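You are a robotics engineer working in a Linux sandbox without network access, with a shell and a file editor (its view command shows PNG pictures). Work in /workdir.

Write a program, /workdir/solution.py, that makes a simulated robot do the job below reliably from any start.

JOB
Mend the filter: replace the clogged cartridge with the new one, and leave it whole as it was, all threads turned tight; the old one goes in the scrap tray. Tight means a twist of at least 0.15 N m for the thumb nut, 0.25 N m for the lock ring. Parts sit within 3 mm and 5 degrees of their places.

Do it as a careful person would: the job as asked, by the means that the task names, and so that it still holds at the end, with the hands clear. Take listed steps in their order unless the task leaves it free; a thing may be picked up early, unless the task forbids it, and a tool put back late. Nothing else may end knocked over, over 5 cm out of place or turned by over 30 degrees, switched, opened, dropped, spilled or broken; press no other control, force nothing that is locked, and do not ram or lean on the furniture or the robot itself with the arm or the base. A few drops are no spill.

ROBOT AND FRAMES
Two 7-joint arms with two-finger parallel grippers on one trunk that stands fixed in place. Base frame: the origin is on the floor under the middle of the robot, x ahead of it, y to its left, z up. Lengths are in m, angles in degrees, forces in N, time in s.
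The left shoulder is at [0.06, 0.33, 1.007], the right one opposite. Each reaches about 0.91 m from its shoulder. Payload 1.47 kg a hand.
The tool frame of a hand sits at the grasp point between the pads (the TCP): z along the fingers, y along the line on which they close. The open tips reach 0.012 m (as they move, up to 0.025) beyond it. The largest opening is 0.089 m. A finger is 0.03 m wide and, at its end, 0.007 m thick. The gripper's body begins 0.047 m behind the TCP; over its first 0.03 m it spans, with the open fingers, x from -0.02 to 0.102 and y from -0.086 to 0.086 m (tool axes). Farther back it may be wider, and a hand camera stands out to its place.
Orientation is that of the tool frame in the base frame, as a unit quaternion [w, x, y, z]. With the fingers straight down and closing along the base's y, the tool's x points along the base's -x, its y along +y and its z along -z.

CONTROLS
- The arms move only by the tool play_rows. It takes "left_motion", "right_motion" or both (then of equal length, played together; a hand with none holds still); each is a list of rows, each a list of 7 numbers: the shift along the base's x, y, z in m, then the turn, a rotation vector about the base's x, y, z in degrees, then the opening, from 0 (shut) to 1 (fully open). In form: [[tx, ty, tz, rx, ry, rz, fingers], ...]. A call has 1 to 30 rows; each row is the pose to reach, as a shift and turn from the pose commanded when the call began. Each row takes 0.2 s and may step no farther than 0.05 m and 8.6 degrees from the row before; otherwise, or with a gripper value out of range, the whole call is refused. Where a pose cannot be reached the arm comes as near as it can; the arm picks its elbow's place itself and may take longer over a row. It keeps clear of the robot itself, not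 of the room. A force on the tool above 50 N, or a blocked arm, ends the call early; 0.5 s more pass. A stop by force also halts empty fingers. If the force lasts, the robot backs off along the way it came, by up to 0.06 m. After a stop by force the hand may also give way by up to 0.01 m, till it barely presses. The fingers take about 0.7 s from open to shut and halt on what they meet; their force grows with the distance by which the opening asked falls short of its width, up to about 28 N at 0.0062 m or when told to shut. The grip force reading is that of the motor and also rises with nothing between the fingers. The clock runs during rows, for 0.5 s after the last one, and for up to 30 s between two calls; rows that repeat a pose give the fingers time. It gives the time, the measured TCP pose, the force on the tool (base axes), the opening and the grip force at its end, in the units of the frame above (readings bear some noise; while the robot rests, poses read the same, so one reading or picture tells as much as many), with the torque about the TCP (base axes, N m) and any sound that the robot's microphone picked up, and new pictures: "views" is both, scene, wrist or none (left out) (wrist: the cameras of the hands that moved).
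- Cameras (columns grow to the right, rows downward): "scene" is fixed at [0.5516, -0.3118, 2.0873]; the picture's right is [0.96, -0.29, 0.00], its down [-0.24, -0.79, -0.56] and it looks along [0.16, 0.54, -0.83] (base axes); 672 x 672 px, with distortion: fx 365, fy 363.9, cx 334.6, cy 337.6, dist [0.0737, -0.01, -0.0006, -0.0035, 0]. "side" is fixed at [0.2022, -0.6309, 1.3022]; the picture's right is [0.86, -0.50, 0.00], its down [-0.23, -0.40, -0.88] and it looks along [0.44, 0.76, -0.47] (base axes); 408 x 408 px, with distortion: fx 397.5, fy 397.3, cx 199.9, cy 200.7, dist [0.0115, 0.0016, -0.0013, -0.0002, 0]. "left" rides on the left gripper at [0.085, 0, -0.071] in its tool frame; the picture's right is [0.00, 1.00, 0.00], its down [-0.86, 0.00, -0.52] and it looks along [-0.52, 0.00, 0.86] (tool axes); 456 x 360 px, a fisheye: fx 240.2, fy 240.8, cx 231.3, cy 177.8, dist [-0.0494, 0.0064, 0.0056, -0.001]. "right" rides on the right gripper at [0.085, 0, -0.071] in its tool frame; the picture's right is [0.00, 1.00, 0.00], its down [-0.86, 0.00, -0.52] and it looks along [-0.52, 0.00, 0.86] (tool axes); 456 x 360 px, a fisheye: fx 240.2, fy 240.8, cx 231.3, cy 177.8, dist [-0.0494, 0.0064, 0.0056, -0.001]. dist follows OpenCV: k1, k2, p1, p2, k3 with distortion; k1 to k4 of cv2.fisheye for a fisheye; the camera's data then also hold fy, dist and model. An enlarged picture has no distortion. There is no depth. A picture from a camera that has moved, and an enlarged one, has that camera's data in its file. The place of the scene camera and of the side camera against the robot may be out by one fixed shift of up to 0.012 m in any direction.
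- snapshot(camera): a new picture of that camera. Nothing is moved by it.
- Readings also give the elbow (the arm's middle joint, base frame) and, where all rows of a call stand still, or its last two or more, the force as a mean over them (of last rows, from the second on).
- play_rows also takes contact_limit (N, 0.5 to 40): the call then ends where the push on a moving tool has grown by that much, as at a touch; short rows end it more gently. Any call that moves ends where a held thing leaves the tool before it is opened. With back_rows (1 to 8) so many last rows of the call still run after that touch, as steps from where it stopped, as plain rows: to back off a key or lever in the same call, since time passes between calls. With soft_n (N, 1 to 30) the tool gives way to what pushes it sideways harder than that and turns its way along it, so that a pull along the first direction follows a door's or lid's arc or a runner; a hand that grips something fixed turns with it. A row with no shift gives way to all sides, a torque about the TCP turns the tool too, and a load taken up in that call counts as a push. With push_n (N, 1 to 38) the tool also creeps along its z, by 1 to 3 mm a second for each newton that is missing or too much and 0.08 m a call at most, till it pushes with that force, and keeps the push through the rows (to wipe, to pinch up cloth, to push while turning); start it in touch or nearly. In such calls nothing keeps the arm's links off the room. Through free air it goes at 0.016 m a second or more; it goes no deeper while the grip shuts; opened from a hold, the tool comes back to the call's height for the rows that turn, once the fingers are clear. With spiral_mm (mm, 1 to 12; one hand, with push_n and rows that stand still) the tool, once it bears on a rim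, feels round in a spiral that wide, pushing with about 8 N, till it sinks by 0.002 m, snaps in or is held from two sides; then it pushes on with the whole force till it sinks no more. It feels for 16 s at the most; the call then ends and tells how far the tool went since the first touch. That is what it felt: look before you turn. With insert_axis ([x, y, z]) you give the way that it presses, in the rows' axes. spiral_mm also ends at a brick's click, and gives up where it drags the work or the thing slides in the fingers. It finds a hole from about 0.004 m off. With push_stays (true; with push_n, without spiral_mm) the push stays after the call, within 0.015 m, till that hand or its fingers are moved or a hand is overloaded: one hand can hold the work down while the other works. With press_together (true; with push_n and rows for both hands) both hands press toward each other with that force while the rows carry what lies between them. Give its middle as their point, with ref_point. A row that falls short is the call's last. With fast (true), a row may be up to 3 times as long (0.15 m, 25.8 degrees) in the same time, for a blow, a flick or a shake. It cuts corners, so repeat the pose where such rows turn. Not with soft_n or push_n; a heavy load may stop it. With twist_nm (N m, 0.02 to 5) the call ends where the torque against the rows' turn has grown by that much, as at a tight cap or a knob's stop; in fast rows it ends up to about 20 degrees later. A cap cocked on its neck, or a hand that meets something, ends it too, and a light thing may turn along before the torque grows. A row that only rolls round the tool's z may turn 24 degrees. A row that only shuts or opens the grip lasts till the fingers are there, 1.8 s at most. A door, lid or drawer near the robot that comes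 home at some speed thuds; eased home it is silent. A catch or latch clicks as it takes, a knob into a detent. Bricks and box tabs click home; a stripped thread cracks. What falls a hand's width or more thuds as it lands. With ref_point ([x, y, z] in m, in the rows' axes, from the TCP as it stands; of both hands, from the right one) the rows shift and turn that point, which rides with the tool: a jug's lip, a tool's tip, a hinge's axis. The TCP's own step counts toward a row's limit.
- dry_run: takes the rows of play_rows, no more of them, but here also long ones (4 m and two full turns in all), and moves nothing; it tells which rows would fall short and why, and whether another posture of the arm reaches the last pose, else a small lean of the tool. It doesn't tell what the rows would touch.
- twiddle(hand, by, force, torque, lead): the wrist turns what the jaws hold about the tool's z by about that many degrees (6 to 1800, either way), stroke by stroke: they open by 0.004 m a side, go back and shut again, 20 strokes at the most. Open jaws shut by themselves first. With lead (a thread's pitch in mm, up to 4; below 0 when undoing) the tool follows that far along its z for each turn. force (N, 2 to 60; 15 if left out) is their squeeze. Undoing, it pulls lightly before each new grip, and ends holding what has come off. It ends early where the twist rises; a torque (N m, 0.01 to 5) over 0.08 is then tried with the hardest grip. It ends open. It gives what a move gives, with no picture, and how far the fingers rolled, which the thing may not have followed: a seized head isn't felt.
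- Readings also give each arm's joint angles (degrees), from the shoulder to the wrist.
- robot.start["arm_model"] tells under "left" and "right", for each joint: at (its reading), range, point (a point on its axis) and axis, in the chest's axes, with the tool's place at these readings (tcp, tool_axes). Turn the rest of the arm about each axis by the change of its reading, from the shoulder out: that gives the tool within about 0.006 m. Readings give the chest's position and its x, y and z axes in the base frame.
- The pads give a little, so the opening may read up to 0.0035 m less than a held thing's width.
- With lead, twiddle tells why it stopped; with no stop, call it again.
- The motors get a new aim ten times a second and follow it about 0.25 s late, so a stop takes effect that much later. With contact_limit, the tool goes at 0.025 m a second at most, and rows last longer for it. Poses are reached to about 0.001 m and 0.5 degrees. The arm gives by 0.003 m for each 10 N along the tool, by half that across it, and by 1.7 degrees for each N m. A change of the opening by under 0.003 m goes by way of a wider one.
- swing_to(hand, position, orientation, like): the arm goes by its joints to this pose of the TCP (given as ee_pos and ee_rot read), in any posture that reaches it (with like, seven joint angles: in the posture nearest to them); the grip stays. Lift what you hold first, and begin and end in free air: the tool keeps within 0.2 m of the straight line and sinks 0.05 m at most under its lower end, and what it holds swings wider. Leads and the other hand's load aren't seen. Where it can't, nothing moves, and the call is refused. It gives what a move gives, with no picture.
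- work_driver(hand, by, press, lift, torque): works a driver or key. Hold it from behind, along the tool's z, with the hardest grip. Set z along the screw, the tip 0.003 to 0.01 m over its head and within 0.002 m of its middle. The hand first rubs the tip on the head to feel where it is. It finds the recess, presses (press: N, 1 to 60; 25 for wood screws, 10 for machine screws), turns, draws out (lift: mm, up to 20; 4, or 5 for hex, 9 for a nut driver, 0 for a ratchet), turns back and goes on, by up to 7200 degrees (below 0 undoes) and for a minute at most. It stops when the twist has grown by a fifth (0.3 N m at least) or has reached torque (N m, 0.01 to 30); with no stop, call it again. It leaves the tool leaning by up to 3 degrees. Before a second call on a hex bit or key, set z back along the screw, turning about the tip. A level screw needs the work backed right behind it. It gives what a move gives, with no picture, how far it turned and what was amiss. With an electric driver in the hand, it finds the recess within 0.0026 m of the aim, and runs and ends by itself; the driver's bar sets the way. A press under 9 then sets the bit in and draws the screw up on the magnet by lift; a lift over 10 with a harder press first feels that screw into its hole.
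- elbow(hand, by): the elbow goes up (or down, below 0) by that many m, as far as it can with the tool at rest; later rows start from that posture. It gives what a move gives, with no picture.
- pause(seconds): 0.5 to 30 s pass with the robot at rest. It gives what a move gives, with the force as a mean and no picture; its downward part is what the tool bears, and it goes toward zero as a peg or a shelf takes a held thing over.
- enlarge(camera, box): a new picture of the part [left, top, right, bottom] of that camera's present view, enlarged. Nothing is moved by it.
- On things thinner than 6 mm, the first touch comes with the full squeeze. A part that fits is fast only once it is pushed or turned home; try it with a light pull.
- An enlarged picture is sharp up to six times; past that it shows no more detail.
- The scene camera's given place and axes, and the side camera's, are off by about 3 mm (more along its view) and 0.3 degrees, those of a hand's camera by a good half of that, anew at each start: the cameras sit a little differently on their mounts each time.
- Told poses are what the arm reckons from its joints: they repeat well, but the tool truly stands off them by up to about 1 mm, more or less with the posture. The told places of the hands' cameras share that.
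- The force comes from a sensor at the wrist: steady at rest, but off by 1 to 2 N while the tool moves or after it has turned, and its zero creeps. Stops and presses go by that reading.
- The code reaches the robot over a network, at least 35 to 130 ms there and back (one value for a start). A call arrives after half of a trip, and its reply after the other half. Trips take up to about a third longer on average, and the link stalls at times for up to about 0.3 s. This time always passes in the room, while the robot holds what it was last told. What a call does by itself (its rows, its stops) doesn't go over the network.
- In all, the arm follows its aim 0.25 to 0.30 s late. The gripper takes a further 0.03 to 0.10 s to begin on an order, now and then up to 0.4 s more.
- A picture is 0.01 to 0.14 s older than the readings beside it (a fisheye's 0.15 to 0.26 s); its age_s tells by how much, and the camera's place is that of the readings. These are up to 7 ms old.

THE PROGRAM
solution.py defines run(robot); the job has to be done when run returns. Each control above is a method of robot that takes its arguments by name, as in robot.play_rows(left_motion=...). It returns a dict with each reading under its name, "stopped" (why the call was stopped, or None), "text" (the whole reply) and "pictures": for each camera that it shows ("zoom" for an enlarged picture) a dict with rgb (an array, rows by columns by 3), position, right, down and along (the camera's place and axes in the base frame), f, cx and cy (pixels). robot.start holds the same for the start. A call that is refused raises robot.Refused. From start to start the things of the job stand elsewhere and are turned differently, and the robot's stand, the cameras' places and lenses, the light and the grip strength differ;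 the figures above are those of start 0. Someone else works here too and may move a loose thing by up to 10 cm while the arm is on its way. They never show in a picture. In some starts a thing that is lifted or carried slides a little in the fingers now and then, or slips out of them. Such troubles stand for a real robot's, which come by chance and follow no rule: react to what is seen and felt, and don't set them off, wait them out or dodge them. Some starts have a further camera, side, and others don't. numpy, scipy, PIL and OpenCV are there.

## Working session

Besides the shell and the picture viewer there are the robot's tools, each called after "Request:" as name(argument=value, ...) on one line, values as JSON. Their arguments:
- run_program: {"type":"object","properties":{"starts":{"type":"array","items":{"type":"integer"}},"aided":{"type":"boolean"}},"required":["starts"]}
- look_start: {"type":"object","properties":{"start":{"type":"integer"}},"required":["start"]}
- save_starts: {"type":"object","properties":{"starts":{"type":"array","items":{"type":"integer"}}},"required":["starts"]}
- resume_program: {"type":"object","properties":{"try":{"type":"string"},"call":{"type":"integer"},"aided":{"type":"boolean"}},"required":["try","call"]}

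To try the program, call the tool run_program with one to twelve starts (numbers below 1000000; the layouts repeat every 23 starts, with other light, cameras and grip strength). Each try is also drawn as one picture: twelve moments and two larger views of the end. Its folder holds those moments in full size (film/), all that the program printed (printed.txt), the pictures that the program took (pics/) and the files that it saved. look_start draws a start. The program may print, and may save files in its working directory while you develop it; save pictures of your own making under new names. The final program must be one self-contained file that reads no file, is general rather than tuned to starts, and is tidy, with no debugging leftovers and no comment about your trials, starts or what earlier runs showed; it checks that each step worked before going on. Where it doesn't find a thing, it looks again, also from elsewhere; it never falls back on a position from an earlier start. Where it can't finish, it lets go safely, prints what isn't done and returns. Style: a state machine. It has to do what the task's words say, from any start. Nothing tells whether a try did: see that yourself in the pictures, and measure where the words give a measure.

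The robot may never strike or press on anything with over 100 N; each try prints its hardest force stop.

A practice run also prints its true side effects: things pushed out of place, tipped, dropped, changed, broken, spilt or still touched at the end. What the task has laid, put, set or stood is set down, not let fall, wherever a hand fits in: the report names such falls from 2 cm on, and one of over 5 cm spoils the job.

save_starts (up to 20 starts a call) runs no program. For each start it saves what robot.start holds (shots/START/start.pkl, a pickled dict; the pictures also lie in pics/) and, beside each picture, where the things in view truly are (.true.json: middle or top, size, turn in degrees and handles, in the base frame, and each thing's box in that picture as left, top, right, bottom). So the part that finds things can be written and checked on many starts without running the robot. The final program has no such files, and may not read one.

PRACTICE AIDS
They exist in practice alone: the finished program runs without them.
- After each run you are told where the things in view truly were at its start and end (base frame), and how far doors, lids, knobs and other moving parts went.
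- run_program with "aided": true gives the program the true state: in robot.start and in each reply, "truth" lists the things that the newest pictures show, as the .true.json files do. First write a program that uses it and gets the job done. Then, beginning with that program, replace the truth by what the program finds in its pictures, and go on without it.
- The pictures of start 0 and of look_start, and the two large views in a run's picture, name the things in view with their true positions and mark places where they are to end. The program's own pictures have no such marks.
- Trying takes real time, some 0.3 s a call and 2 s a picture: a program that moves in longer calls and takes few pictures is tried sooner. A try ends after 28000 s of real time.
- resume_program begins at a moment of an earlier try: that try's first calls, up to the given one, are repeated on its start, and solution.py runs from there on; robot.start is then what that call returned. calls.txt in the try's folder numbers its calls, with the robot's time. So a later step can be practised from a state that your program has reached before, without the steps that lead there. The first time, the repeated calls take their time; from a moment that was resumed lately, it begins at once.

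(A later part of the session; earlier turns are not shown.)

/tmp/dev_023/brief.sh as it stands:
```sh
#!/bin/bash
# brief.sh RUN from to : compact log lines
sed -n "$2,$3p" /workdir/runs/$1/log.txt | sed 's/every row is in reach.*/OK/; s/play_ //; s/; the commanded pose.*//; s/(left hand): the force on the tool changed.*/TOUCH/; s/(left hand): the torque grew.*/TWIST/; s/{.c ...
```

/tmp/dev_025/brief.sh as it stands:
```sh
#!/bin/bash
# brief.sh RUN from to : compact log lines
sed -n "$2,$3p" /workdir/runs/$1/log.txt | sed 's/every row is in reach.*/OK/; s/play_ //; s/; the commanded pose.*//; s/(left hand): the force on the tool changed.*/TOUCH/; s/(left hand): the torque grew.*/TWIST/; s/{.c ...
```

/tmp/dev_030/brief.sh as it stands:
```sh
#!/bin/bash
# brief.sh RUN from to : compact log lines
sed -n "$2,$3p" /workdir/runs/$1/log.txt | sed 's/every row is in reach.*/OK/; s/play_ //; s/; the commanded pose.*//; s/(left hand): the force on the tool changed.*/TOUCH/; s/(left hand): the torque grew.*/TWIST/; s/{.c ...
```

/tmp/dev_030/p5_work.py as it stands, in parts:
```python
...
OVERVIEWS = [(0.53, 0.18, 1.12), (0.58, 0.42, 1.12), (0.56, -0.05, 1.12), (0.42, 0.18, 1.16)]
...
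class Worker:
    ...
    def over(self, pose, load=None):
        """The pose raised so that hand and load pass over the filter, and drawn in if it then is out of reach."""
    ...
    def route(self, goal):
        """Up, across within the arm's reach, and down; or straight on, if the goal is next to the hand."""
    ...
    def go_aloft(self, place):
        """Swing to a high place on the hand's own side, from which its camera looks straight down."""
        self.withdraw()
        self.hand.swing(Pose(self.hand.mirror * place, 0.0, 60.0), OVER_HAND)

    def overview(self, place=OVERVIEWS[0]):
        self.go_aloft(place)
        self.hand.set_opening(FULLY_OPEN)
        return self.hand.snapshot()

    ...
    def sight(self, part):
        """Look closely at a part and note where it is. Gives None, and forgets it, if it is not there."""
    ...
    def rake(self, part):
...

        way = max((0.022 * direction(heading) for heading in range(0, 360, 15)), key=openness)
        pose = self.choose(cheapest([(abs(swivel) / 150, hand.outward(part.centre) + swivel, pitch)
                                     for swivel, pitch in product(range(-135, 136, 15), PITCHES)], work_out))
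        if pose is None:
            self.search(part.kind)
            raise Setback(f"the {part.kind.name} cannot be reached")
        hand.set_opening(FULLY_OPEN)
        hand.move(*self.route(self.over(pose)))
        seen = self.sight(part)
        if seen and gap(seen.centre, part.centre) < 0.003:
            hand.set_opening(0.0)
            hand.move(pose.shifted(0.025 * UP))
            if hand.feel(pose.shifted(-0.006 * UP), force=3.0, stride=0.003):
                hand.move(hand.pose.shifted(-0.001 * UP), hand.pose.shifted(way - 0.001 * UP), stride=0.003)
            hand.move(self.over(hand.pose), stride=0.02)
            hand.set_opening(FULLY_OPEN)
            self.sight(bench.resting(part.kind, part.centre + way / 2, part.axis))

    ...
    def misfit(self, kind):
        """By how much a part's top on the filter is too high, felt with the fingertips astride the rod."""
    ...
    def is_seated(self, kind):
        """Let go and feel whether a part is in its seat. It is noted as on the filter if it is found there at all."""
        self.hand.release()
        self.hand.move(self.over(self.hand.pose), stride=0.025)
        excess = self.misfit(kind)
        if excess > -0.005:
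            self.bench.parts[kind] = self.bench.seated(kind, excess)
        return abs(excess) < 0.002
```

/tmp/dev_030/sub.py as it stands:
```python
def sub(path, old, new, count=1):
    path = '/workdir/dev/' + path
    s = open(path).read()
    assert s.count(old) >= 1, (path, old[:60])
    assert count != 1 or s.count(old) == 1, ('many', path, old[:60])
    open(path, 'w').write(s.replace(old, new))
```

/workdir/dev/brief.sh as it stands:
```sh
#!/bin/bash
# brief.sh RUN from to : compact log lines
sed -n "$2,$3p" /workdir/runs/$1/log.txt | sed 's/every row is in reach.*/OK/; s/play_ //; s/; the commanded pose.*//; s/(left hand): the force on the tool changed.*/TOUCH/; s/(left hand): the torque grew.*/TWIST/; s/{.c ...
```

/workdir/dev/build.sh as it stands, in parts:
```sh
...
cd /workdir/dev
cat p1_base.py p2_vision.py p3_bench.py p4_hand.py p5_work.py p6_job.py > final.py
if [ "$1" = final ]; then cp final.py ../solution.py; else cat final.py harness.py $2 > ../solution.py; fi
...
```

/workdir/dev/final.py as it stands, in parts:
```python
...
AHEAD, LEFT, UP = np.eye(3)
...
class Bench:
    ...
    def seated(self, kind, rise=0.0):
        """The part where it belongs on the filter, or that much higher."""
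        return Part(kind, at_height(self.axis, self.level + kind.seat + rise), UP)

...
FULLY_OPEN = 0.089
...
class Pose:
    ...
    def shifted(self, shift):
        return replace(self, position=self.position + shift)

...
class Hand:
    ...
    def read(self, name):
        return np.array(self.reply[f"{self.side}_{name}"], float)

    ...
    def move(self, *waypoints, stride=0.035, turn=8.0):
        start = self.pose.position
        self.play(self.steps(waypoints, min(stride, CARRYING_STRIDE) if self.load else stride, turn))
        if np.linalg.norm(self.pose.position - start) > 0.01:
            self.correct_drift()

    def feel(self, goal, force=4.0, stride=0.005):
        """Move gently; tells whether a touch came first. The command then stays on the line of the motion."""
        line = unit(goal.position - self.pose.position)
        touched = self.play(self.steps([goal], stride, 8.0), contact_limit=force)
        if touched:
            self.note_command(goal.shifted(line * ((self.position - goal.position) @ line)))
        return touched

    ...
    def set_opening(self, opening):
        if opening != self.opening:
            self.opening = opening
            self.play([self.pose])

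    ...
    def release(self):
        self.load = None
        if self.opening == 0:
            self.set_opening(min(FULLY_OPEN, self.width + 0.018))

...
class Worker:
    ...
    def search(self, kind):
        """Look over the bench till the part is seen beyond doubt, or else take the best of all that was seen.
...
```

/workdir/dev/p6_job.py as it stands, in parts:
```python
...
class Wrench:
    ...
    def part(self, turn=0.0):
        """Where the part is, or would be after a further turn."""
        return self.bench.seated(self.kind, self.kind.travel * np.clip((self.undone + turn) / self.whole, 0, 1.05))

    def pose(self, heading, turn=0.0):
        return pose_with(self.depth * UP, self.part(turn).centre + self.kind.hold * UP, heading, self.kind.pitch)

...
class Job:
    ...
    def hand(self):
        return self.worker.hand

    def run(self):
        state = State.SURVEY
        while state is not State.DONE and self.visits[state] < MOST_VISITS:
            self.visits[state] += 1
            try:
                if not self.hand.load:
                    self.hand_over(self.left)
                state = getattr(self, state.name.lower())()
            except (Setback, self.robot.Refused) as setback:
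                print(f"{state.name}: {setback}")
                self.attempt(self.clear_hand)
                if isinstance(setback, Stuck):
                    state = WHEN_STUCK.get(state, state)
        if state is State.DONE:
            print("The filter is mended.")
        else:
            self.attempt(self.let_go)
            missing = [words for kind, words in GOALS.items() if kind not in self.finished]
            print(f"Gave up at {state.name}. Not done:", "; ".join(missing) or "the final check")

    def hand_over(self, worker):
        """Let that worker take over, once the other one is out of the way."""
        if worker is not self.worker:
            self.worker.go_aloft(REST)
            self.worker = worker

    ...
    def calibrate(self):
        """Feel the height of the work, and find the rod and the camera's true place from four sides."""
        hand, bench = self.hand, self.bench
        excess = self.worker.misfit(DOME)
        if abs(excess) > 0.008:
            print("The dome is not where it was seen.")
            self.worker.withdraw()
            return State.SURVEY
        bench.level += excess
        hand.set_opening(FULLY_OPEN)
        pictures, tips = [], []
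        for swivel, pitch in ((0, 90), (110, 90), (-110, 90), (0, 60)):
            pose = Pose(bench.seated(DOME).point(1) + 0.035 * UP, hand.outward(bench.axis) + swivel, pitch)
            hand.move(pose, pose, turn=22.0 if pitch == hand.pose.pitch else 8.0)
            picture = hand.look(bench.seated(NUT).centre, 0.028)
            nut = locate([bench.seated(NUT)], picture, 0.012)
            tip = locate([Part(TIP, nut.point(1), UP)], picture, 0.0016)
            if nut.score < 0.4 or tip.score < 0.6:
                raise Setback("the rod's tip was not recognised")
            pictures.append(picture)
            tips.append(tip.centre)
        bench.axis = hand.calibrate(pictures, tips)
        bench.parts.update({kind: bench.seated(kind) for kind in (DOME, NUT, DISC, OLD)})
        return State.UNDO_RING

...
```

```bash
cd /workdir; grep -n "=====\|!!!!!\|INJECTED" runs/031_start91/log.txt | cut -c1-140 | head -30; python3 - <<'E'
import re
L=open('/workdir/runs/031_start91/log.txt').read().split('\n')
prev=None
for i,l in enumerate(L[:900]):
    m=re.search(r'q=\[([^\]]*)\]',l)
    if l.startswith('====='): print(i+1,l, prev)
    if m:
        q=[int(x) for x in m.group(1).split(',')]
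        if prev and (q[5]<0)!=(prev[5]<0): print('   flip',i+1,l[:150],q)
        prev=q
E
```

```text
2:===== survey t 3.0 call 1
12:===== calibrate t 9.0 call 7
38:===== undo_ring t 35.1 call 21
93:===== park_dome t 154.8 call 75
110:===== undo_nut t 179.2 call 88
157:===== park_nut t 271.3 call 132
163:      INJECTED DROP park_nut [0.5751 0.2466 0.8239]
167:!!!!! park_nut Setback the thumb nut slipped out
179:===== park_nut t 301.2 call 150
205:===== park_disc t 336.7 call 169
218:      INJECTED DROP park_disc [0.5878 0.2009 0.8052]
222:!!!!! park_disc Setback the end disc slipped out
234:===== park_disc t 380.6 call 192
260:===== scrap_old t 446.4 call 211
293:===== fit_new t 477.2 call 240
317:!!!!! fit_new Setback the left arm did not get there
321:===== fit_new t 514.6 call 260
500:!!!!! fit_new Setback the fingers missed the new cartridge
505:===== fit_new t 701.3 call 344
623:!!!!! fit_new Setback the new cartridge keeps eluding the hand
627:===== fit_new t 826.9 call 407
664:!!!!! fit_new Setback the new cartridge keeps eluding the hand
668:===== fit_new t 875.2 call 437
713:!!!!! fit_new Setback the new cartridge keeps eluding the hand
717:===== fit_new t 933.2 call 473
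763:!!!!! fit_new Setback the new cartridge keeps eluding the hand
767:===== fit_new t 991.9 call 509
790:!!!!! fit_new Setback the new cartridge keeps eluding the hand
794:===== fit_new t 1024.5 call 527
832:!!!!! fit_new Setback the new cartridge keeps eluding the hand
2 ===== survey t 3.0 call 1 [-25, -64, -4, 142, 10, 76, -28]
12 ===== calibrate t 9.0 call 7 [33, -18, -10, 121, -18, 50, 31]
38 ===== undo_ring t 35.1 call 21 [22, 5, -13, 126, 3, 20, -2]
   flip 42  25 swing swing<applied<__enter__<undo_ring t=42.1 p=[0.5242, 0.2166, 1.0206] h=10.5 a=10.0 F=[-0.2, -0.1, -0.6] Tz=0.02 w=0.0776 q=[119, 67, -100, 16 [119, 67, -100, 163, -5, -32, 71]
   flip 49  32 play_ swivel<undo<undo_ring t=55.7 p=[0.626, 0.2325, 0.8191] h=50.5 a=9.9 F=[5.2, 0.9, -0.3] Tz=0.01 w=0.0584 q=[97, 99, -74, 116, 18, 28, 93] [97, 99, -74, 116, 18, 28, 93]
   flip 51  34 play_ swivel<regrip<undo<undo_ring t=60.3 p=[0.6238, 0.2391, 0.8187] h=-28.9 a=9.9 F=[0.2, 0.0, 0.0] Tz=-0.01 w=0.0764 q=[58, 118, -81, 122, 19, - [58, 118, -81, 122, 19, -95, 96]
   flip 53  36 play_ swivel<undo<undo_ring t=65.3 p=[0.6255, 0.2322, 0.8193] h=50.4 a=9.8 F=[3.0, 0.5, 0.1] Tz=-0.01 w=0.0584 q=[97, 99, -74, 116, 18, 28, 93] [97, 99, -74, 116, 18, 28, 93]
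   flip 55  38 play_ swivel<regrip<undo<undo_ring t=71.3 p=[0.6247, 0.2391, 0.8189] h=-28.8 a=10.2 F=[0.9, 0.0, 0.2] Tz=-0.06 w=0.0764 q=[58, 118, -81, 122, 18,  [58, 118, -81, 122, 18, -95, 97]
   flip 57  40 play_ swivel<undo<undo_ring t=76.2 p=[0.6253, 0.2322, 0.8196] h=50.3 a=9.9 F=[4.0, -1.2, -0.4] Tz=0.0 w=0.0584 q=[97, 98, -74, 116, 16, 28, 94] [97, 98, -74, 116, 16, 28, 94]
   flip 59  42 play_ swivel<regrip<undo<undo_ring t=81.4 p=[0.625, 0.2384, 0.8199] h=-29.0 a=10.2 F=[0.1, -0.1, 0.3] Tz=0.01 w=0.0764 q=[58, 117, -81, 122, 18, - [58, 117, -81, 122, 18, -95, 96]
   flip 61  44 play_ swivel<undo<undo_ring t=86.1 p=[0.6264, 0.2332, 0.8206] h=50.4 a=9.7 F=[3.2, 2.3, -0.2] Tz=0.01 w=0.0584 q=[97, 101, -74, 116, 21, 29, 90] [97, 101, -74, 116, 21, 29, 90]
   flip 63  46 play_ swivel<regrip<undo<undo_ring t=90.4 p=[0.6245, 0.2387, 0.8203] h=-28.9 a=9.7 F=[0.0, -0.2, 0.1] Tz=0.03 w=0.0764 q=[58, 118, -81, 122, 19, - [58, 118, -81, 122, 19, -94, 97]
   flip 65  48 play_ swivel<undo<undo_ring t=95.6 p=[0.6261, 0.233, 0.8208] h=50.6 a=9.9 F=[4.0, 1.9, -0.3] Tz=0.0 w=0.0584 q=[97, 100, -74, 116, 20, 29, 91] [97, 100, -74, 116, 20, 29, 91]
   flip 67  50 play_ swivel<regrip<undo<undo_ring t=100.4 p=[0.6243, 0.239, 0.8205] h=-28.8 a=9.8 F=[0.0, -0.1, 0.1] Tz=0.02 w=0.0764 q=[58, 118, -81, 122, 19, - [58, 118, -81, 122, 19, -94, 97]
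   flip 69  52 play_ swivel<undo<undo_ring t=105.1 p=[0.6258, 0.2325, 0.8211] h=50.9 a=10.0 F=[1.2, 1.8, -0.8] Tz=-0.01 w=0.0584 q=[97, 101, -75, 116, 21, 29, 90 [97, 101, -75, 116, 21, 29, 90]
   flip 71  54 play_ swivel<regrip<undo<undo_ring t=109.5 p=[0.6242, 0.2389, 0.8213] h=-29.1 a=10.0 F=[0.1, 0.1, -0.2] Tz=-0.04 w=0.0764 q=[58, 118, -81, 122, 18 [58, 118, -81, 122, 18, -95, 97]
   flip 73  56 play_ swivel<undo<undo_ring t=114.4 p=[0.6257, 0.2325, 0.8218] h=50.6 a=9.9 F=[4.9, 1.6, -0.5] Tz=-0.03 w=0.0584 q=[97, 100, -74, 116, 20, 29, 91] [97, 100, -74, 116, 20, 29, 91]
   flip 75  58 play_ swivel<regrip<undo<undo_ring t=119.2 p=[0.6246, 0.2387, 0.8224] h=-29.1 a=10.2 F=[0.4, 0.1, 0.0] Tz=-0.05 w=0.0764 q=[58, 118, -82, 122, 18, [58, 118, -82, 122, 18, -95, 97]
   flip 77  60 play_ swivel<undo<undo_ring t=124.1 p=[0.626, 0.2327, 0.8226] h=50.7 a=9.8 F=[2.1, 2.2, -0.5] Tz=-0.05 w=0.0584 q=[97, 100, -75, 116, 21, 29, 90] [97, 100, -75, 116, 21, 29, 90]
   flip 79  62 play_ swivel<regrip<undo<undo_ring t=128.5 p=[0.6243, 0.2384, 0.8228] h=-28.7 a=9.9 F=[-0.1, 0.0, -0.2] Tz=-0.01 w=0.0768 q=[58, 118, -81, 123, 18 [58, 118, -81, 123, 18, -94, 97]
   flip 81  64 play_ swivel<undo<undo_ring t=133.4 p=[0.6258, 0.2325, 0.8233] h=50.6 a=10.0 F=[2.0, 1.0, -0.1] Tz=-0.01 w=0.058 q=[97, 100, -75, 116, 20, 29, 90] [97, 100, -75, 116, 20, 29, 90]
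   flip 85  68 play_ swivel<regrip<undo<undo_ring t=139.7 p=[0.6244, 0.2391, 0.8239] h=-28.9 a=9.8 F=[-0.3, 0.2, -0.4] Tz=0.01 w=0.076 q=[58, 118, -82, 122, 18,  [58, 118, -82, 122, 18, -95, 97]
   flip 87  70 play_ swivel<undo<undo_ring t=144.7 p=[0.6256, 0.2325, 0.8238] h=50.6 a=9.9 F=[1.8, 1.0, -0.4] Tz=0.01 w=0.0588 q=[97, 100, -75, 116, 20, 29, 91] [97, 100, -75, 116, 20, 29, 91]
   flip 91  74 play_ move<applied<__exit__<undo_ring t=151.4 p=[0.5251, 0.2176, 1.0207] h=10.6 a=10.1 F=[0.2, 0.0, -0.2] Tz=0.01 w=0.0768 q=[120, 64, -98, 163, 3 [120, 64, -98, 163, 3, -32, 62]
   flip 92  75 swing swing<applied<__exit__<undo_ring t=154.8 p=[0.5688, 0.2365, 1.0306] h=-9.4 a=69.9 F=[0.3, 0.5, 0.3] Tz=-0.04 w=0.0768 q=[15, -7, -5, 121, -1 [15, -7, -5, 121, -1, 46, 2]
93 ===== park_dome t 154.8 call 75 [15, -7, -5, 121, -1, 46, 2]
110 ===== undo_nut t 179.2 call 88 [21, 18, 3, 112, -2, 29, 1]
157 ===== park_nut t 271.3 call 132 [28, 23, -22, 94, 9, 65, 129]
   flip 161 136 play_ move<dropping<take_off<park_nut t=280.8 p=[0.575, 0.2468, 0.8378] h=-9.3 a=60.1 F=[0.6, -0.2, 0.3] Tz=0.04 w=0.0232 q=[18, 12, -6, 141, 19,  [18, 12, -6, 141, 19, -3, -16]
   flip 169 142 play_ move<is_seated<clear_hand<attempt t=289.1 p=[0.5745, 0.2474, 0.9627] h=-9.3 a=60.0 F=[0.5, -0.4, 0.6] Tz=0.04 w=0.018 q=[30, -6, -21, 137, - [30, -6, -21, 137, -5, 19, 4]
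179 ===== park_nut t 301.2 call 150 [30, -18, -8, 121, -18, 50, 31]
205 ===== park_disc t 336.7 call 169 [95, -29, -107, 147, -169, 36, 143]
234 ===== park_disc t 380.6 call 192 [30, -18, -7, 121, -17, 50, 30]
   flip 254 207 play_ move<set_down<park<take_off t=441.4 p=[0.5462, 0.1653, 0.7984] h=-18.8 a=30.0 F=[0.2, 0.0, -0.1] Tz=-0.01 w=0.0332 q=[75, 70, -62, 146, -14, [75, 70, -62, 146, -14, -73, 63]
260 ===== scrap_old t 446.4 call 211 [78, 65, -68, 148, -20, -71, 63]
293 ===== fit_new t 477.2 call 240 [64, 64, -65, 71, -94, -47, 132]
321 ===== fit_new t 514.6 call 260 [41, 43, -66, 66, -138, -86, 154]
   flip 322 261 swing swing<go_aloft<overview<candidates t=518.7 p=[0.5298, 0.18, 1.1194] h=0.0 a=60.2 F=[-0.4, 0.4, -0.5] Tz=-0.03 w=0.052 q=[30, -18, -8, 121, - [30, -18, -8, 121, -18, 50, 31]
   flip 494 336 play_ move<take_from_bench<pick<thread_on t=689.2 p=[0.5745, 0.2844, 0.8427] h=-8.4 a=30.1 F=[-0.9, 0.0, -0.5] Tz=0.04 w=0.0788 q=[-28, 32, 33, 15 [-28, 32, 33, 152, 2, -58, -20]
   flip 504 344 swing swing<go_aloft<clear_hand<attempt t=701.3 p=[0.5302, 0.1793, 1.1199] h=0.1 a=59.7 F=[0.5, -0.1, 0.5] Tz=-0.01 w=0.018 q=[31, -18, -8, 121, - [31, -18, -8, 121, -18, 50, 31]
505 ===== fit_new t 701.3 call 344 [31, -18, -8, 121, -18, 50, 31]
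   flip 588 379 play_ move<rake<take_from_bench<pick t=782.6 p=[0.6129, 0.1727, 0.9592] h=-15.8 a=30.1 F=[0.0, 0.4, 0.4] Tz=-0.07 w=0.0888 q=[-26, 13, 48, 143, 17 [-26, 13, 48, 143, 17, -34, -20]
   flip 592 382 play_ move<rake<take_from_bench<pick t=790.3 p=[0.6378, 0.1755, 0.963] h=59.9 a=69.8 F=[0.3, 0.0, 0.2] Tz=-0.02 w=0.0888 q=[75, 52, -79, 89, 34, 7 [75, 52, -79, 89, 34, 70, 57]
   flip 620 403 play_ move<rake<take_from_bench<pick t=821.0 p=[0.6265, 0.171, 0.9593] h=0.1 a=30.4 F=[-0.1, -0.2, -0.3] Tz=0.04 w=0.0888 q=[81, 23, -58, 138, 24, [81, 23, -58, 138, 24, -26, 8]
   flip 626 407 swing swing<go_aloft<clear_hand<attempt t=826.9 p=[0.5298, 0.1803, 1.1204] h=-0.1 a=59.9 F=[0.0, -0.3, 0.1] Tz=0.01 w=0.0888 q=[30, -18, -8, 121,  [30, -18, -8, 121, -18, 50, 31]
627 ===== fit_new t 826.9 call 407 [30, -18, -8, 121, -18, 50, 31]
668 ===== fit_new t 875.2 call 437 [29, -18, -7, 121, -17, 50, 31]
717 ===== fit_new t 933.2 call 473 [30, -18, -7, 121, -18, 50, 31]
767 ===== fit_new t 991.9 call 509 [30, -18, -7, 121, -18, 50, 31]
794 ===== fit_new t 1024.5 call 527 [30, -18, -7, 121, -18, 50, 31]
836 ===== fit_new t 1074.2 call 557 [30, -18, -7, 121, -18, 50, 31]
863 ===== fit_new t 1103.2 call 575 [30, -18, -7, 121, -17, 50, 30]
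```

```bash
cd /workdir; python3 - <<'E'
import re,glob,collections,numpy as np
S=collections.defaultdict(list)
for f in sorted(glob.glob('runs/0[123][0-9]_*/log.txt')):
    if int(f[5:8])<17: continue
    prev=None
    for l in open(f):
        m=re.search(r'q=\[([^\]]*)\]',l)
        if l.startswith('=====') and prev: S[l.split()[1]].append(prev)
        if m: prev=[int(x) for x in m.group(1).split(',')]
for k,v in S.items():
    v=np.array(v); odd=(abs(v[:,2])>50)|(abs(v[:,4])>60)|(v[:,5]<0)
    print(k,len(v),'odd',odd.sum(),'q3',np.percentile(v[:,2],[2,10,90,98]).round(),'q5',np.percentile(v[:,4],[2,10,90,98]).round(),'q6',np.percentile(v[:,5],[2,10,90,98]).round())
E
grep -l "did not get there" runs/0[123][0-9]_*/printed.txt
```

```text
calibrate 53 odd 0 q3 [-11. -10.  -6.  -5.] q5 [-19. -18. -16. -16.] q6 [50. 50. 50. 51.]
undo_ring 60 odd 1 q3 [-18. -15.  -6.  -4.] q5 [-18.  -1.  10.  11.] q6 [20. 20. 47. 50.]
park_dome 64 odd 0 q3 [-21. -10.   1.   2.] q5 [-16.  -1.   0.   6.] q6 [46. 46. 50. 54.]
undo_nut 68 odd 4 q3 [-48. -16.   4.   6.] q5 [-19. -17.   6.  14.] q6 [-49.  26.  50.  51.]
park_nut 198 odd 2 q3 [-35. -29.  -1.   4.] q5 [-18. -18.  15.  23.] q6 [40. 50. 78. 84.]
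park_disc 164 odd 9 q3 [-53. -14.   4.  31.] q5 [-161.  -18.    5.   16.] q6 [-35.  49.  57.  65.]
scrap_old 74 odd 5 q3 [-87. -30.   7.  23.] q5 [-44. -19.  25.  51.] q6 [11. 29. 76. 82.]
fit_new 97 odd 16 q3 [-100.  -50.   -1.   25.] q5 [-107.  -37.   11.   38.] q6 [-62.   0.  64.  82.]
fit_disc 153 odd 7 q3 [-60. -27.   6.  24.] q5 [-22. -18.  18.  32.] q6 [20. 49. 82. 87.]
fit_nut 172 odd 29 q3 [-118.  -27.    5.   58.] q5 [-93. -18.  11.  31.] q6 [-60.  49.  80.  87.]
tighten_nut 37 odd 18 q3 [-126.  -26.  107.  107.] q5 [-89. -89.  12.  19.] q6 [ 66.  67. 110. 110.]
fit_dome 46 odd 5 q3 [-117.  -30.    3.   16.] q5 [-46. -18.  12.  37.] q6 [27. 32. 83. 90.]
tighten_ring 19 odd 3 q3 [-92. -44.   4.  36.] q5 [-47. -14.  12.  33.] q6 [56. 71. 89. 94.]
check 17 odd 1 q3 [-9. -4.  1.  8.] q5 [-1. -1.  0.  4.] q6 [-11.  46.  49.  51.]
survey 40 odd 0 q3 [-4. -4. -4. -4.] q5 [10. 10. 11. 11.] q6 [76. 76. 76. 76.]
runs/015_start3/printed.txt
runs/018_start15/printed.txt
runs/018_start55/printed.txt
runs/019_start61/printed.txt
runs/019_start66/printed.txt
runs/025_start93/printed.txt
runs/031_start86/printed.txt
runs/031_start91/printed.txt
```

```bash
cd /workdir; PYTHONPATH=dev python3 - <<'E'
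from sub import sub
sub('p5_work.py','''        hand.set_opening(FULLY_OPEN)
        hand.move(*self.route(self.over(pose)))
        seen = self.sight(part)
''','''        hand.move(*self.route(self.over(pose)))
        hand.set_opening(FULLY_OPEN)
        seen = self.sight(part)
''')
sub('p5_work.py','''hand.feel(pose.shifted(-0.006 * UP), force=3.0, stride=0.003):''','''hand.feel(pose.shifted(-(part.depth + 0.002) * UP), force=3.0, stride=0.003):''')
sub('p5_work.py','''        """Let go and feel whether a part is in its seat. It is noted as on the filter if it is found there at all."""
        self.hand.release()
        self.hand.move(self.over(self.hand.pose), stride=0.025)
        excess = self.misfit(kind)
        if excess > -0.005:
            self.bench.parts[kind] = self.bench.seated(kind, excess)
        return abs(excess) < 0.002
''','''        """Let go and feel whether a part is in its seat. It counts as on the filter unless it is felt to be missing."""
        self.bench.parts[kind] = self.bench.seated(kind)
        self.hand.release()
        self.hand.move(self.over(self.hand.pose), stride=0.025)
        excess = self.misfit(kind)
        self.bench.parts[kind] = self.bench.seated(kind, excess)
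        if excess < -0.005:
            del self.bench.parts[kind]
        return abs(excess) < 0.002
''')
sub('p5_work.py','''    def overview(self, place=OVERVIEWS[0]):
''','''    def unwind(self):
        """Take up the usual posture again if the elbow or the wrist has wandered far from it."""
        upper_arm_roll, _, forearm_roll, wrist_bend = self.hand.read("joint angles")[2:6]
        if max(abs(upper_arm_roll), abs(forearm_roll)) > 55 or wrist_bend < 0:
            self.go_aloft(OVERVIEWS[0])

    def overview(self, place=OVERVIEWS[0]):
''')
sub('p6_job.py','''                    self.hand_over(self.left)
''','''                    self.hand_over(self.left)
                    self.left.unwind()
''')
E
awk 'length>120{print FILENAME": "FNR}' dev/p*.py; grep -n "=====\|!!!!!\|INJECTED" runs/031_start86/log.txt | cut -c1-140 | head -50;
```

```text
2:===== survey t 3.0 call 1
12:===== calibrate t 8.8 call 7
38:===== undo_ring t 32.7 call 21
93:===== park_dome t 145.5 call 75
110:===== undo_nut t 169.9 call 88
151:===== park_nut t 250.5 call 126
154:      INJECTED DROP park_nut [0.6819 0.1625 0.967 ]
158:!!!!! park_nut Setback the thumb nut slipped out
170:===== park_nut t 274.5 call 141
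208:!!!!! park_nut Setback the left arm did not get there
213:===== park_nut t 327.9 call 174
235:!!!!! park_nut Setback the fingers missed the thumb nut
240:===== park_nut t 367.4 call 196
255:!!!!! park_nut Setback the fingers missed the thumb nut
259:===== park_nut t 389.6 call 209
274:!!!!! park_nut Setback the fingers missed the thumb nut
278:===== park_nut t 410.3 call 222
323:!!!!! park_nut Setback the fingers missed the thumb nut
327:===== park_nut t 454.0 call 247
368:!!!!! park_nut Setback the fingers missed the thumb nut
372:===== park_nut t 491.7 call 271
417:!!!!! park_nut Setback the fingers missed the thumb nut
421:===== park_nut t 533.8 call 296
472:===== park_nut t 591.2 call 326
484:!!!!! park_nut Setback the thumb nut slipped out
489:===== park_nut t 613.1 call 340
515:===== park_disc t 648.7 call 360
527:      INJECTED DROP park_disc [0.6862 0.2254 0.8236]
531:!!!!! park_disc Setback the end disc slipped out
543:===== park_disc t 690.8 call 382
631:!!!!! park_disc Setback the end disc cannot be reached
633:===== park_disc t 735.2 call 413
710:!!!!! park_disc Setback the end disc cannot be reached
712:===== park_disc t 772.5 call 439
862:!!!!! park_disc Setback the end disc cannot be reached
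864:===== park_disc t 852.7 call 494
1038:!!!!! park_disc Setback the end disc cannot be reached
1040:===== park_disc t 939.3 call 555
1332:!!!!! park_disc Setback the end disc keeps eluding the hand
1336:===== park_disc t 1094.5 call 665
1450:!!!!! park_disc Setback the end disc keeps eluding the hand
1454:===== park_disc t 1167.4 call 715
1626:!!!!! park_disc Setback the end disc cannot be reached
1628:===== park_disc t 1257.3 call 774
1657:!!!!! park_disc Setback the end disc keeps eluding the hand
1661:===== park_disc t 1301.1 call 796
2071:!!!!! park_disc Setback the end disc cannot be reached
2073:===== park_disc t 1519.3 call 944
2151:!!!!! park_disc Setback the end disc cannot be reached
2153:===== park_disc t 1566.4 call 975
```

```bash
cd /workdir; W=230 dev/brief.sh 031_start86 170 275 q | grep -v "enlar\|snaps\|set_opening<overview\|dry_r.*OK"
```

```text
===== park_nut t 274.5 call 141
142 swing swing<go_aloft<overview<candidates t=275.3 p=[0.5302,0.1797,1.1201] h=-0.3 a=60.1 F=[0.2,0.2,-0.1] Tz=-0.03 w=0.0109 q=[30,-18,-7,121,-17,50,30]
      FIT#16 thumb nut c=[0.6557 0.2733 0.7555] tilt=0 hd=0 score=0.34 moved=5.8 true=[0.657,0.275,0.761] tilt 90 err=[-1.3 -1.7 -5.5] 0.3s
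      FIT#17 thumb nut c=[0.6571 0.2748 0.7614] tilt=92 hd=117 score=0.74 moved=5.0 true=[0.657,0.275,0.761] tilt 90 err=[ 0.1 -0.2  0.4] 0.5s
      FIT#18 thumb nut c=[0.6567 0.2763 0.7595] tilt=22 hd=88 score=0.36 moved=3.8 true=[0.657,0.275,0.761] tilt 90 err=[-0.3  1.3 -1.5] 0.9s
147 move<rake<take_from_bench<pick t=285.3 p=[0.6409,0.2683,0.9603] h=9.5 a=30.0 F=[0.4,0.3,0.1] Tz=-0.04 w=0.0889 q=[4,5,2,125,-125,16,134]
      FIT#19 thumb nut c=[0.6564 0.2744 0.7612] tilt=91 hd=117 score=0.67 moved=0.6 true=[0.657,0.275,0.761] tilt 90 err=[-0.6 -0.6  0.2] 0.1s
149 set_opening<rake<take_from_bench<pick t=286.8 p=[0.6409,0.2683,0.9604] h=9.5 a=30.0 F=[0.4,0.3,0.1] Tz=-0.04 w=0.0 q=[4,5,2,125,-125,16,134]
150 move<rake<take_from_bench<pick t=288.4 p=[0.6407,0.2682,0.8246] h=9.5 a=30.0 F=[0.3,0.3,-0.1] Tz=-0.02 w=0.0 q=[5,22,4,126,-146,32,159]
151 feel<rake<take_from_bench<pick t=291.3 p=[0.6416,0.2688,0.7983] h=10.0 a=30.1 F=[0.1,-0.1,0.2] Tz=0.02 w=0.0 q=[5,26,5,125,-148,35,160] stopped in row 12 TOUCH
152 move<rake<take_from_bench<pick t=294.1 p=[0.6306,0.2497,0.797] h=10.0 a=30.1 F=[0.1,0.2,0.1] Tz=-0.02 w=0.0 q=[6,25,6,127,-144,37,159]
153 move<rake<take_from_bench<pick t=296.7 p=[0.63,0.2492,0.9602] h=10.0 a=30.0 F=[0.1,0.1,0.0] Tz=-0.02 w=0.0 q=[5,4,4,128,-121,19,132]
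154 set_opening<rake<take_from_bench<pick t=297.5 p=[0.6301,0.249,0.9593] h=10.0 a=30.0 F=[0.0,0.0,0.1] Tz=-0.02 w=0.0846 q=[5,4,4,128,-121,19,132]
      FIT#20 thumb nut c=[0.6496 0.2701 0.761 ] tilt=91 hd=124 score=0.81 moved=5.3 true=[0.648,0.27,0.761] tilt 90 err=[ 1.6  0.1 -0. ] 0.1s
157 move<rake<take_from_bench<pick t=301.5 p=[0.6338,0.2642,0.9597] h=9.4 a=29.9 F=[0.4,0.2,0.0] Tz=-0.02 w=0.0889 q=[4,4,3,127,-126,17,135]
      FIT#21 thumb nut c=[0.6494 0.2701 0.761 ] tilt=91 hd=124 score=0.85 moved=0.1 true=[0.648,0.27,0.761] tilt 90 err=[1.4 0.1 0. ] 0.1s
159 set_opening<rake<take_from_bench<pick t=302.9 p=[0.6336,0.264,0.9595] h=9.5 a=29.9 F=[0.0,0.1,-0.1] Tz=-0.02 w=0.0 q=[4,4,3,127,-126,17,135]
160 move<rake<take_from_bench<pick t=304.5 p=[0.6333,0.2633,0.8235] h=9.4 a=29.9 F=[0.2,-0.1,0.1] Tz=0.01 w=0.0 q=[3,21,7,128,-146,33,158]
161 feel<rake<take_from_bench<pick t=307.4 p=[0.6337,0.264,0.7981] h=9.4 a=29.9 F=[-0.1,0.1,0.3] Tz=0.0 w=0.0 q=[5,25,5,127,-148,36,161] stopped in row 11 TOUCH
162 move<rake<take_from_bench<pick t=310.2 p=[0.6224,0.2442,0.7971] h=9.4 a=29.9 F=[0.2,0.2,-0.1] Tz=-0.02 w=0.0 q=[7,24,7,129,-145,38,160]
163 move<rake<take_from_bench<pick t=312.8 p=[0.6223,0.2458,0.9598] h=8.9 a=29.9 F=[0.1,0.0,-0.2] Tz=0.01 w=0.0 q=[5,2,4,129,-123,19,134]
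164 set_opening<rake<take_from_bench<pick t=314.1 p=[0.6226,0.2453,0.9597] h=9.0 a=29.9 F=[0.1,0.3,-0.2] Tz=-0.05 w=0.0889 q=[5,3,4,129,-123,19,133]
      FIT#22 thumb nut c=[0.641  0.2642 0.7617] tilt=90 hd=130 score=0.79 moved=4.8 true=[0.64,0.264,0.761] tilt 90 err=[1.  0.2 0.7] 0.2s
167 move<rake<take_from_bench<pick t=318.6 p=[0.6237,0.2621,0.96] h=-5.8 a=30.1 F=[0.2,0.3,-0.3] Tz=-0.04 w=0.0889 q=[-1,4,7,124,-174,7,174]
      FIT#23 thumb nut c=[0.6408 0.2641 0.7618] tilt=89 hd=130 score=0.79 moved=0.2 true=[0.64,0.264,0.761] tilt 90 err=[0.8 0.1 0.8] 0.2s
169 set_opening<rake<take_from_bench<pick t=320.3 p=[0.6237,0.262,0.96] h=-5.8 a=30.1 F=[0.3,0.3,-0.3] Tz=-0.04 w=0.0 q=[-1,4,7,124,-174,7,174]
170 move<rake<take_from_bench<pick t=321.3 p=[0.6231,0.2617,0.915] h=-5.8 a=30.1 F=[0.1,0.1,-0.1] Tz=-0.01 w=0.0 q=[-1,8,8,127,-175,15,174] left hand out of reach,approached as far as the arm can: row 2 (row 2: joint 5,7 at its en
!!!!! park_nut Setback the left arm did not get there
171 set_opening<release<clear_hand<attempt t=322.1 p=[0.6231,0.2617,0.915] h=-5.8 a=30.1 F=[0.3,0.1,-0.2] Tz=-0.02 w=0.0179 q=[-1,8,8,127,-175,15,174]
173 move<withdraw<go_aloft<clear_hand t=324.4 p=[0.5561,0.2697,1.0301] h=-5.8 a=30.1 F=[0.3,0.3,-0.4] Tz=-0.06 w=0.0179 q=[11,-14,-7,131,-161,-3,159]
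174 swing swing<go_aloft<clear_hand<attempt t=327.9 p=[0.5296,0.1805,1.1201] h=0.0 a=60.1 F=[0.1,0.0,-0.6] Tz=-0.01 w=0.0179 q=[32,-18,-9,121,-18,51,31]
===== park_nut t 327.9 call 174
176 set_opening<rake<take_from_bench<pick t=331.1 p=[0.5295,0.1805,1.1202] h=0.1 a=60.1 F=[0.1,0.0,-0.5] Tz=-0.01 w=0.0885 q=[32,-18,-9,121,-18,51,31]
177 move<rake<take_from_bench<pick t=334.9 p=[0.6224,0.2634,0.9603] h=-6.5 a=30.1 F=[0.1,0.2,-0.2] Tz=-0.02 w=0.0885 q=[-41,13,54,145,18,-35,-22]
      FIT#24 thumb nut c=[0.6405 0.2639 0.7618] tilt=89 hd=130 score=0.79 moved=0.4 true=[0.64,0.264,0.761] tilt 90 err=[ 0.5 -0.1  0.8] 0.1s
179 set_opening<rake<take_from_bench<pick t=336.5 p=[0.6225,0.2634,0.9603] h=-6.5 a=30.1 F=[0.2,0.3,-0.2] Tz=-0.04 w=0.0 q=[-41,13,54,145,18,-35,-22]
180 move<rake<take_from_bench<pick t=338.1 p=[0.6231,0.2631,0.8241] h=-6.5 a=30.0 F=[0.2,0.3,-0.3] Tz=-0.04 w=0.0 q=[-30,45,43,139,13,-58,-34]
181 feel<rake<take_from_bench<pick t=341.1 p=[0.6236,0.263,0.7977] h=-6.5 a=30.0 F=[-0.1,-0.1,0.0] Tz=0.01 w=0.0 q=[-28,50,40,137,11,-61,-34] stopped in row 12 TOUCH
182 move<rake<take_from_bench<pick t=343.9 p=[0.6042,0.2524,0.797] h=-6.5 a=30.0 F=[0.1,0.0,-0.2] Tz=0.01 w=0.0 q=[-27,50,40,140,12,-64,-33]
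183 move<rake<take_from_bench<pick t=346.4 p=[0.6036,0.2525,0.9602] h=-6.5 a=29.9 F=[-0.1,0.2,-0.2] Tz=-0.02 w=0.0 q=[-43,10,58,148,20,-36,-20]
184 set_opening<rake<take_from_bench<pick t=347.8 p=[0.6037,0.2525,0.9601] h=-6.4 a=29.9 F=[0.1,0.1,-0.2] Tz=-0.01 w=0.0889 q=[-43,10,58,148,20,-36,-20]
      FIT#25 thumb nut c=[0.6327 0.2577 0.7612] tilt=89 hd=127 score=0.83 moved=1.7 true=[0.633,0.258,0.761] tilt 90 err=[-0.3 -0.3  0.2] 0.1s
187 set_opening<take_from_bench<pick<take_off t=350.8 p=[0.6037,0.2525,0.9601] h=-6.4 a=29.9 F=[0.1,0.1,-0.3] Tz=-0.01 w=0.0647 q=[-43,10,58,148,20,-36,-20]
188 move<take_from_bench<pick<take_off t=353.6 p=[0.616,0.2647,0.8328] h=-22.8 a=39.9 F=[0.0,0.1,-0.3] Tz=-0.01 w=0.0647 q=[-41,33,42,141,-10,-31,-25]
      FIT#26 thumb nut c=[0.6338 0.259  0.7618] tilt=89 hd=128 score=0.80 moved=1.7 true=[0.633,0.258,0.761] tilt 90 err=[0.8 1.  0.8] 0.3s
190 move<take_from_bench<pick<take_off t=354.8 p=[0.617,0.2659,0.8342] h=-22.2 a=39.9 F=[0.0,-0.1,-0.3] Tz=0.01 w=0.0647 q=[-41,32,42,141,-9,-31,-25]
191 feel<take<take_from_bench<pick t=358.0 p=[0.6172,0.2654,0.7795] h=-22.2 a=39.8 F=[0.1,-0.4,2.0] Tz=-0.05 w=0.0647 q=[-35,42,35,138,-9,-38,-30]
192 set_opening<shut_on<take<take_from_bench t=359.2 p=[0.6175,0.2665,0.7789] h=-21.6 a=39.9 F=[-0.7,0.9,1.3] Tz=0.01 w=0.0125 q=[-34,42,35,138,-8,-38,-29]
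!!!!! park_nut Setback the fingers missed the thumb nut
193 set_opening<release<clear_hand<attempt t=360.2 p=[0.617,0.2655,0.7789] h=-22.1 a=39.9 F=[-0.1,0.1,0.2] Tz=-0.01 w=0.0308 q=[-35,42,36,138,-9,-38,-29]
195 move<withdraw<go_aloft<clear_hand t=363.6 p=[0.5571,0.2725,1.0303] h=-22.0 a=40.0 F=[-0.2,0.2,0.1] Tz=-0.01 w=0.0308 q=[-125,29,125,147,-31,4,2]
196 swing swing<go_aloft<clear_hand<attempt t=367.4 p=[0.5303,0.1803,1.1201] h=-0.1 a=59.7 F=[-0.3,-0.3,0.2] Tz=0.02 w=0.0308 q=[30,-18,-7,121,-18,50,31]
===== park_nut t 367.4 call 196
197 swing swing<go_aloft<overview<candidates t=368.2 p=[0.5305,0.1801,1.1199] h=-0.1 a=59.7 F=[-0.2,-0.2,0.0] Tz=0.01 w=0.0308 q=[30,-18,-7,121,-18,50,31]
      FIT#27 thumb nut c=[0.6555 0.2561 0.7555] tilt=0 hd=0 score=0.35 moved=19.3 true=[0.644,0.259,0.761] tilt 90 err=[11.5 -2.9 -5.5] 0.2s
      FIT#28 thumb nut c=[0.6443 0.2594 0.7613] tilt=90 hd=77 score=0.80 moved=8.5 true=[0.644,0.259,0.761] tilt 90 err=[0.3 0.4 0.3] 0.4s
      FIT#29 thumb nut c=[0.6451 0.2583 0.7598] tilt=22 hd=2 score=0.42 moved=9.9 true=[0.644,0.259,0.761] tilt 90 err=[ 1.1 -0.7 -1.2] 0.9s
202 set_opening<take_from_bench<pick<take_off t=373.9 p=[0.5305,0.1801,1.1198] h=-0.1 a=59.7 F=[-0.1,-0.1,0.2] Tz=0.0 w=0.0398 q=[30,-18,-7,121,-18,50,31]
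203 move<take_from_bench<pick<take_off t=379.1 p=[0.6322,0.2637,0.8352] h=-102.8 a=110.2 F=[-0.7,0.0,0.5] Tz=-0.03 w=0.0398 q=[30,31,-20,102,-13,50,-81]
      FIT#30 thumb nut c=[0.6444 0.2585 0.7617] tilt=91 hd=77 score=0.81 moved=0.9 true=[0.644,0.259,0.761] tilt 90 err=[ 0.4 -0.5  0.7] 0.3s
205 move<take_from_bench<pick<take_off t=380.3 p=[0.633,0.2626,0.8357] h=-103.3 a=110.1 F=[-0.5,0.0,0.4] Tz=-0.03 w=0.0398 q=[30,31,-20,102,-13,50,-82]
206 feel<take<take_from_bench<pick t=383.2 p=[0.6339,0.2625,0.7933] h=-103.3 a=110.1 F=[0.6,-0.1,0.6] Tz=0.01 w=0.0402 q=[29,35,-19,103,-13,44,-80] stopped in row 12 TOUCH
!!!!! park_nut Setback the fingers missed the thumb nut
208 move<withdraw<go_aloft<clear_hand t=386.6 p=[0.5568,0.2718,1.03] h=-103.3 a=109.9 F=[0.1,0.1,-0.2] Tz=0.01 w=0.0398 q=[32,4,-18,104,-20,74,-83]
209 swing swing<go_aloft<clear_hand<attempt t=389.6 p=[0.5302,0.18,1.1204] h=0.0 a=60.1 F=[0.3,-0.3,0.0] Tz=0.02 w=0.0398 q=[29,-18,-6,121,-17,50,30]
===== park_nut t 389.6 call 209
210 swing swing<go_aloft<overview<candidates t=390.5 p=[0.5296,0.1802,1.1199] h=-0.1 a=60.1 F=[0.3,-0.2,0.0] Tz=0.01 w=0.0398 q=[29,-18,-6,121,-17,50,30]
      FIT#31 thumb nut c=[0.6495 0.2627 0.7555] tilt=0 hd=0 score=0.39 moved=11.0 true=[0.643,0.26,0.761] tilt 90 err=[ 6.5  2.7 -5.5] 0.2s
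      FIT#32 thumb nut c=[0.6431 0.2598 0.7614] tilt=90 hd=76 score=0.78 moved=7.4 true=[0.643,0.26,0.761] tilt 90 err=[ 0.1 -0.2  0.4] 0.8s
      FIT#33 thumb nut c=[0.6386 0.2564 0.7614] tilt=39 hd=120 score=0.37 moved=9.3 true=[0.643,0.26,0.761] tilt 90 err=[-4.4 -3.6  0.4] 1.7s
215 set_opening<take_from_bench<pick<take_off t=396.4 p=[0.5297,0.1802,1.1199] h=-0.1 a=60.1 F=[0.3,-0.3,-0.2] Tz=0.02 w=0.0398 q=[29,-18,-6,121,-17,50,30]
216 move<take_from_bench<pick<take_off t=400.5 p=[0.6308,0.2611,0.8349] h=76.6 a=59.8 F=[0.1,0.1,0.2] Tz=0.0 w=0.0398 q=[21,31,-5,101,-34,56,115]
      FIT#34 thumb nut c=[0.6439 0.2598 0.7615] tilt=90 hd=76 score=0.71 moved=0.9 true=[0.643,0.26,0.761] tilt 90 err=[ 0.9 -0.2  0.5] 0.1s
218 move<take_from_bench<pick<take_off t=401.7 p=[0.6321,0.2612,0.8352] h=76.5 a=59.8 F=[0.2,0.0,0.1] Tz=0.01 w=0.0398 q=[21,31,-5,100,-34,56,114]
219 feel<take<take_from_bench<pick t=404.6 p=[0.6321,0.2612,0.7949] h=76.5 a=59.8 F=[0.6,-0.1,0.7] Tz=0.01 w=0.0398 q=[21,35,-6,101,-35,51,117] stopped in row 11 TOUCH
!!!!! park_nut Setback the fingers missed the thumb nut
```

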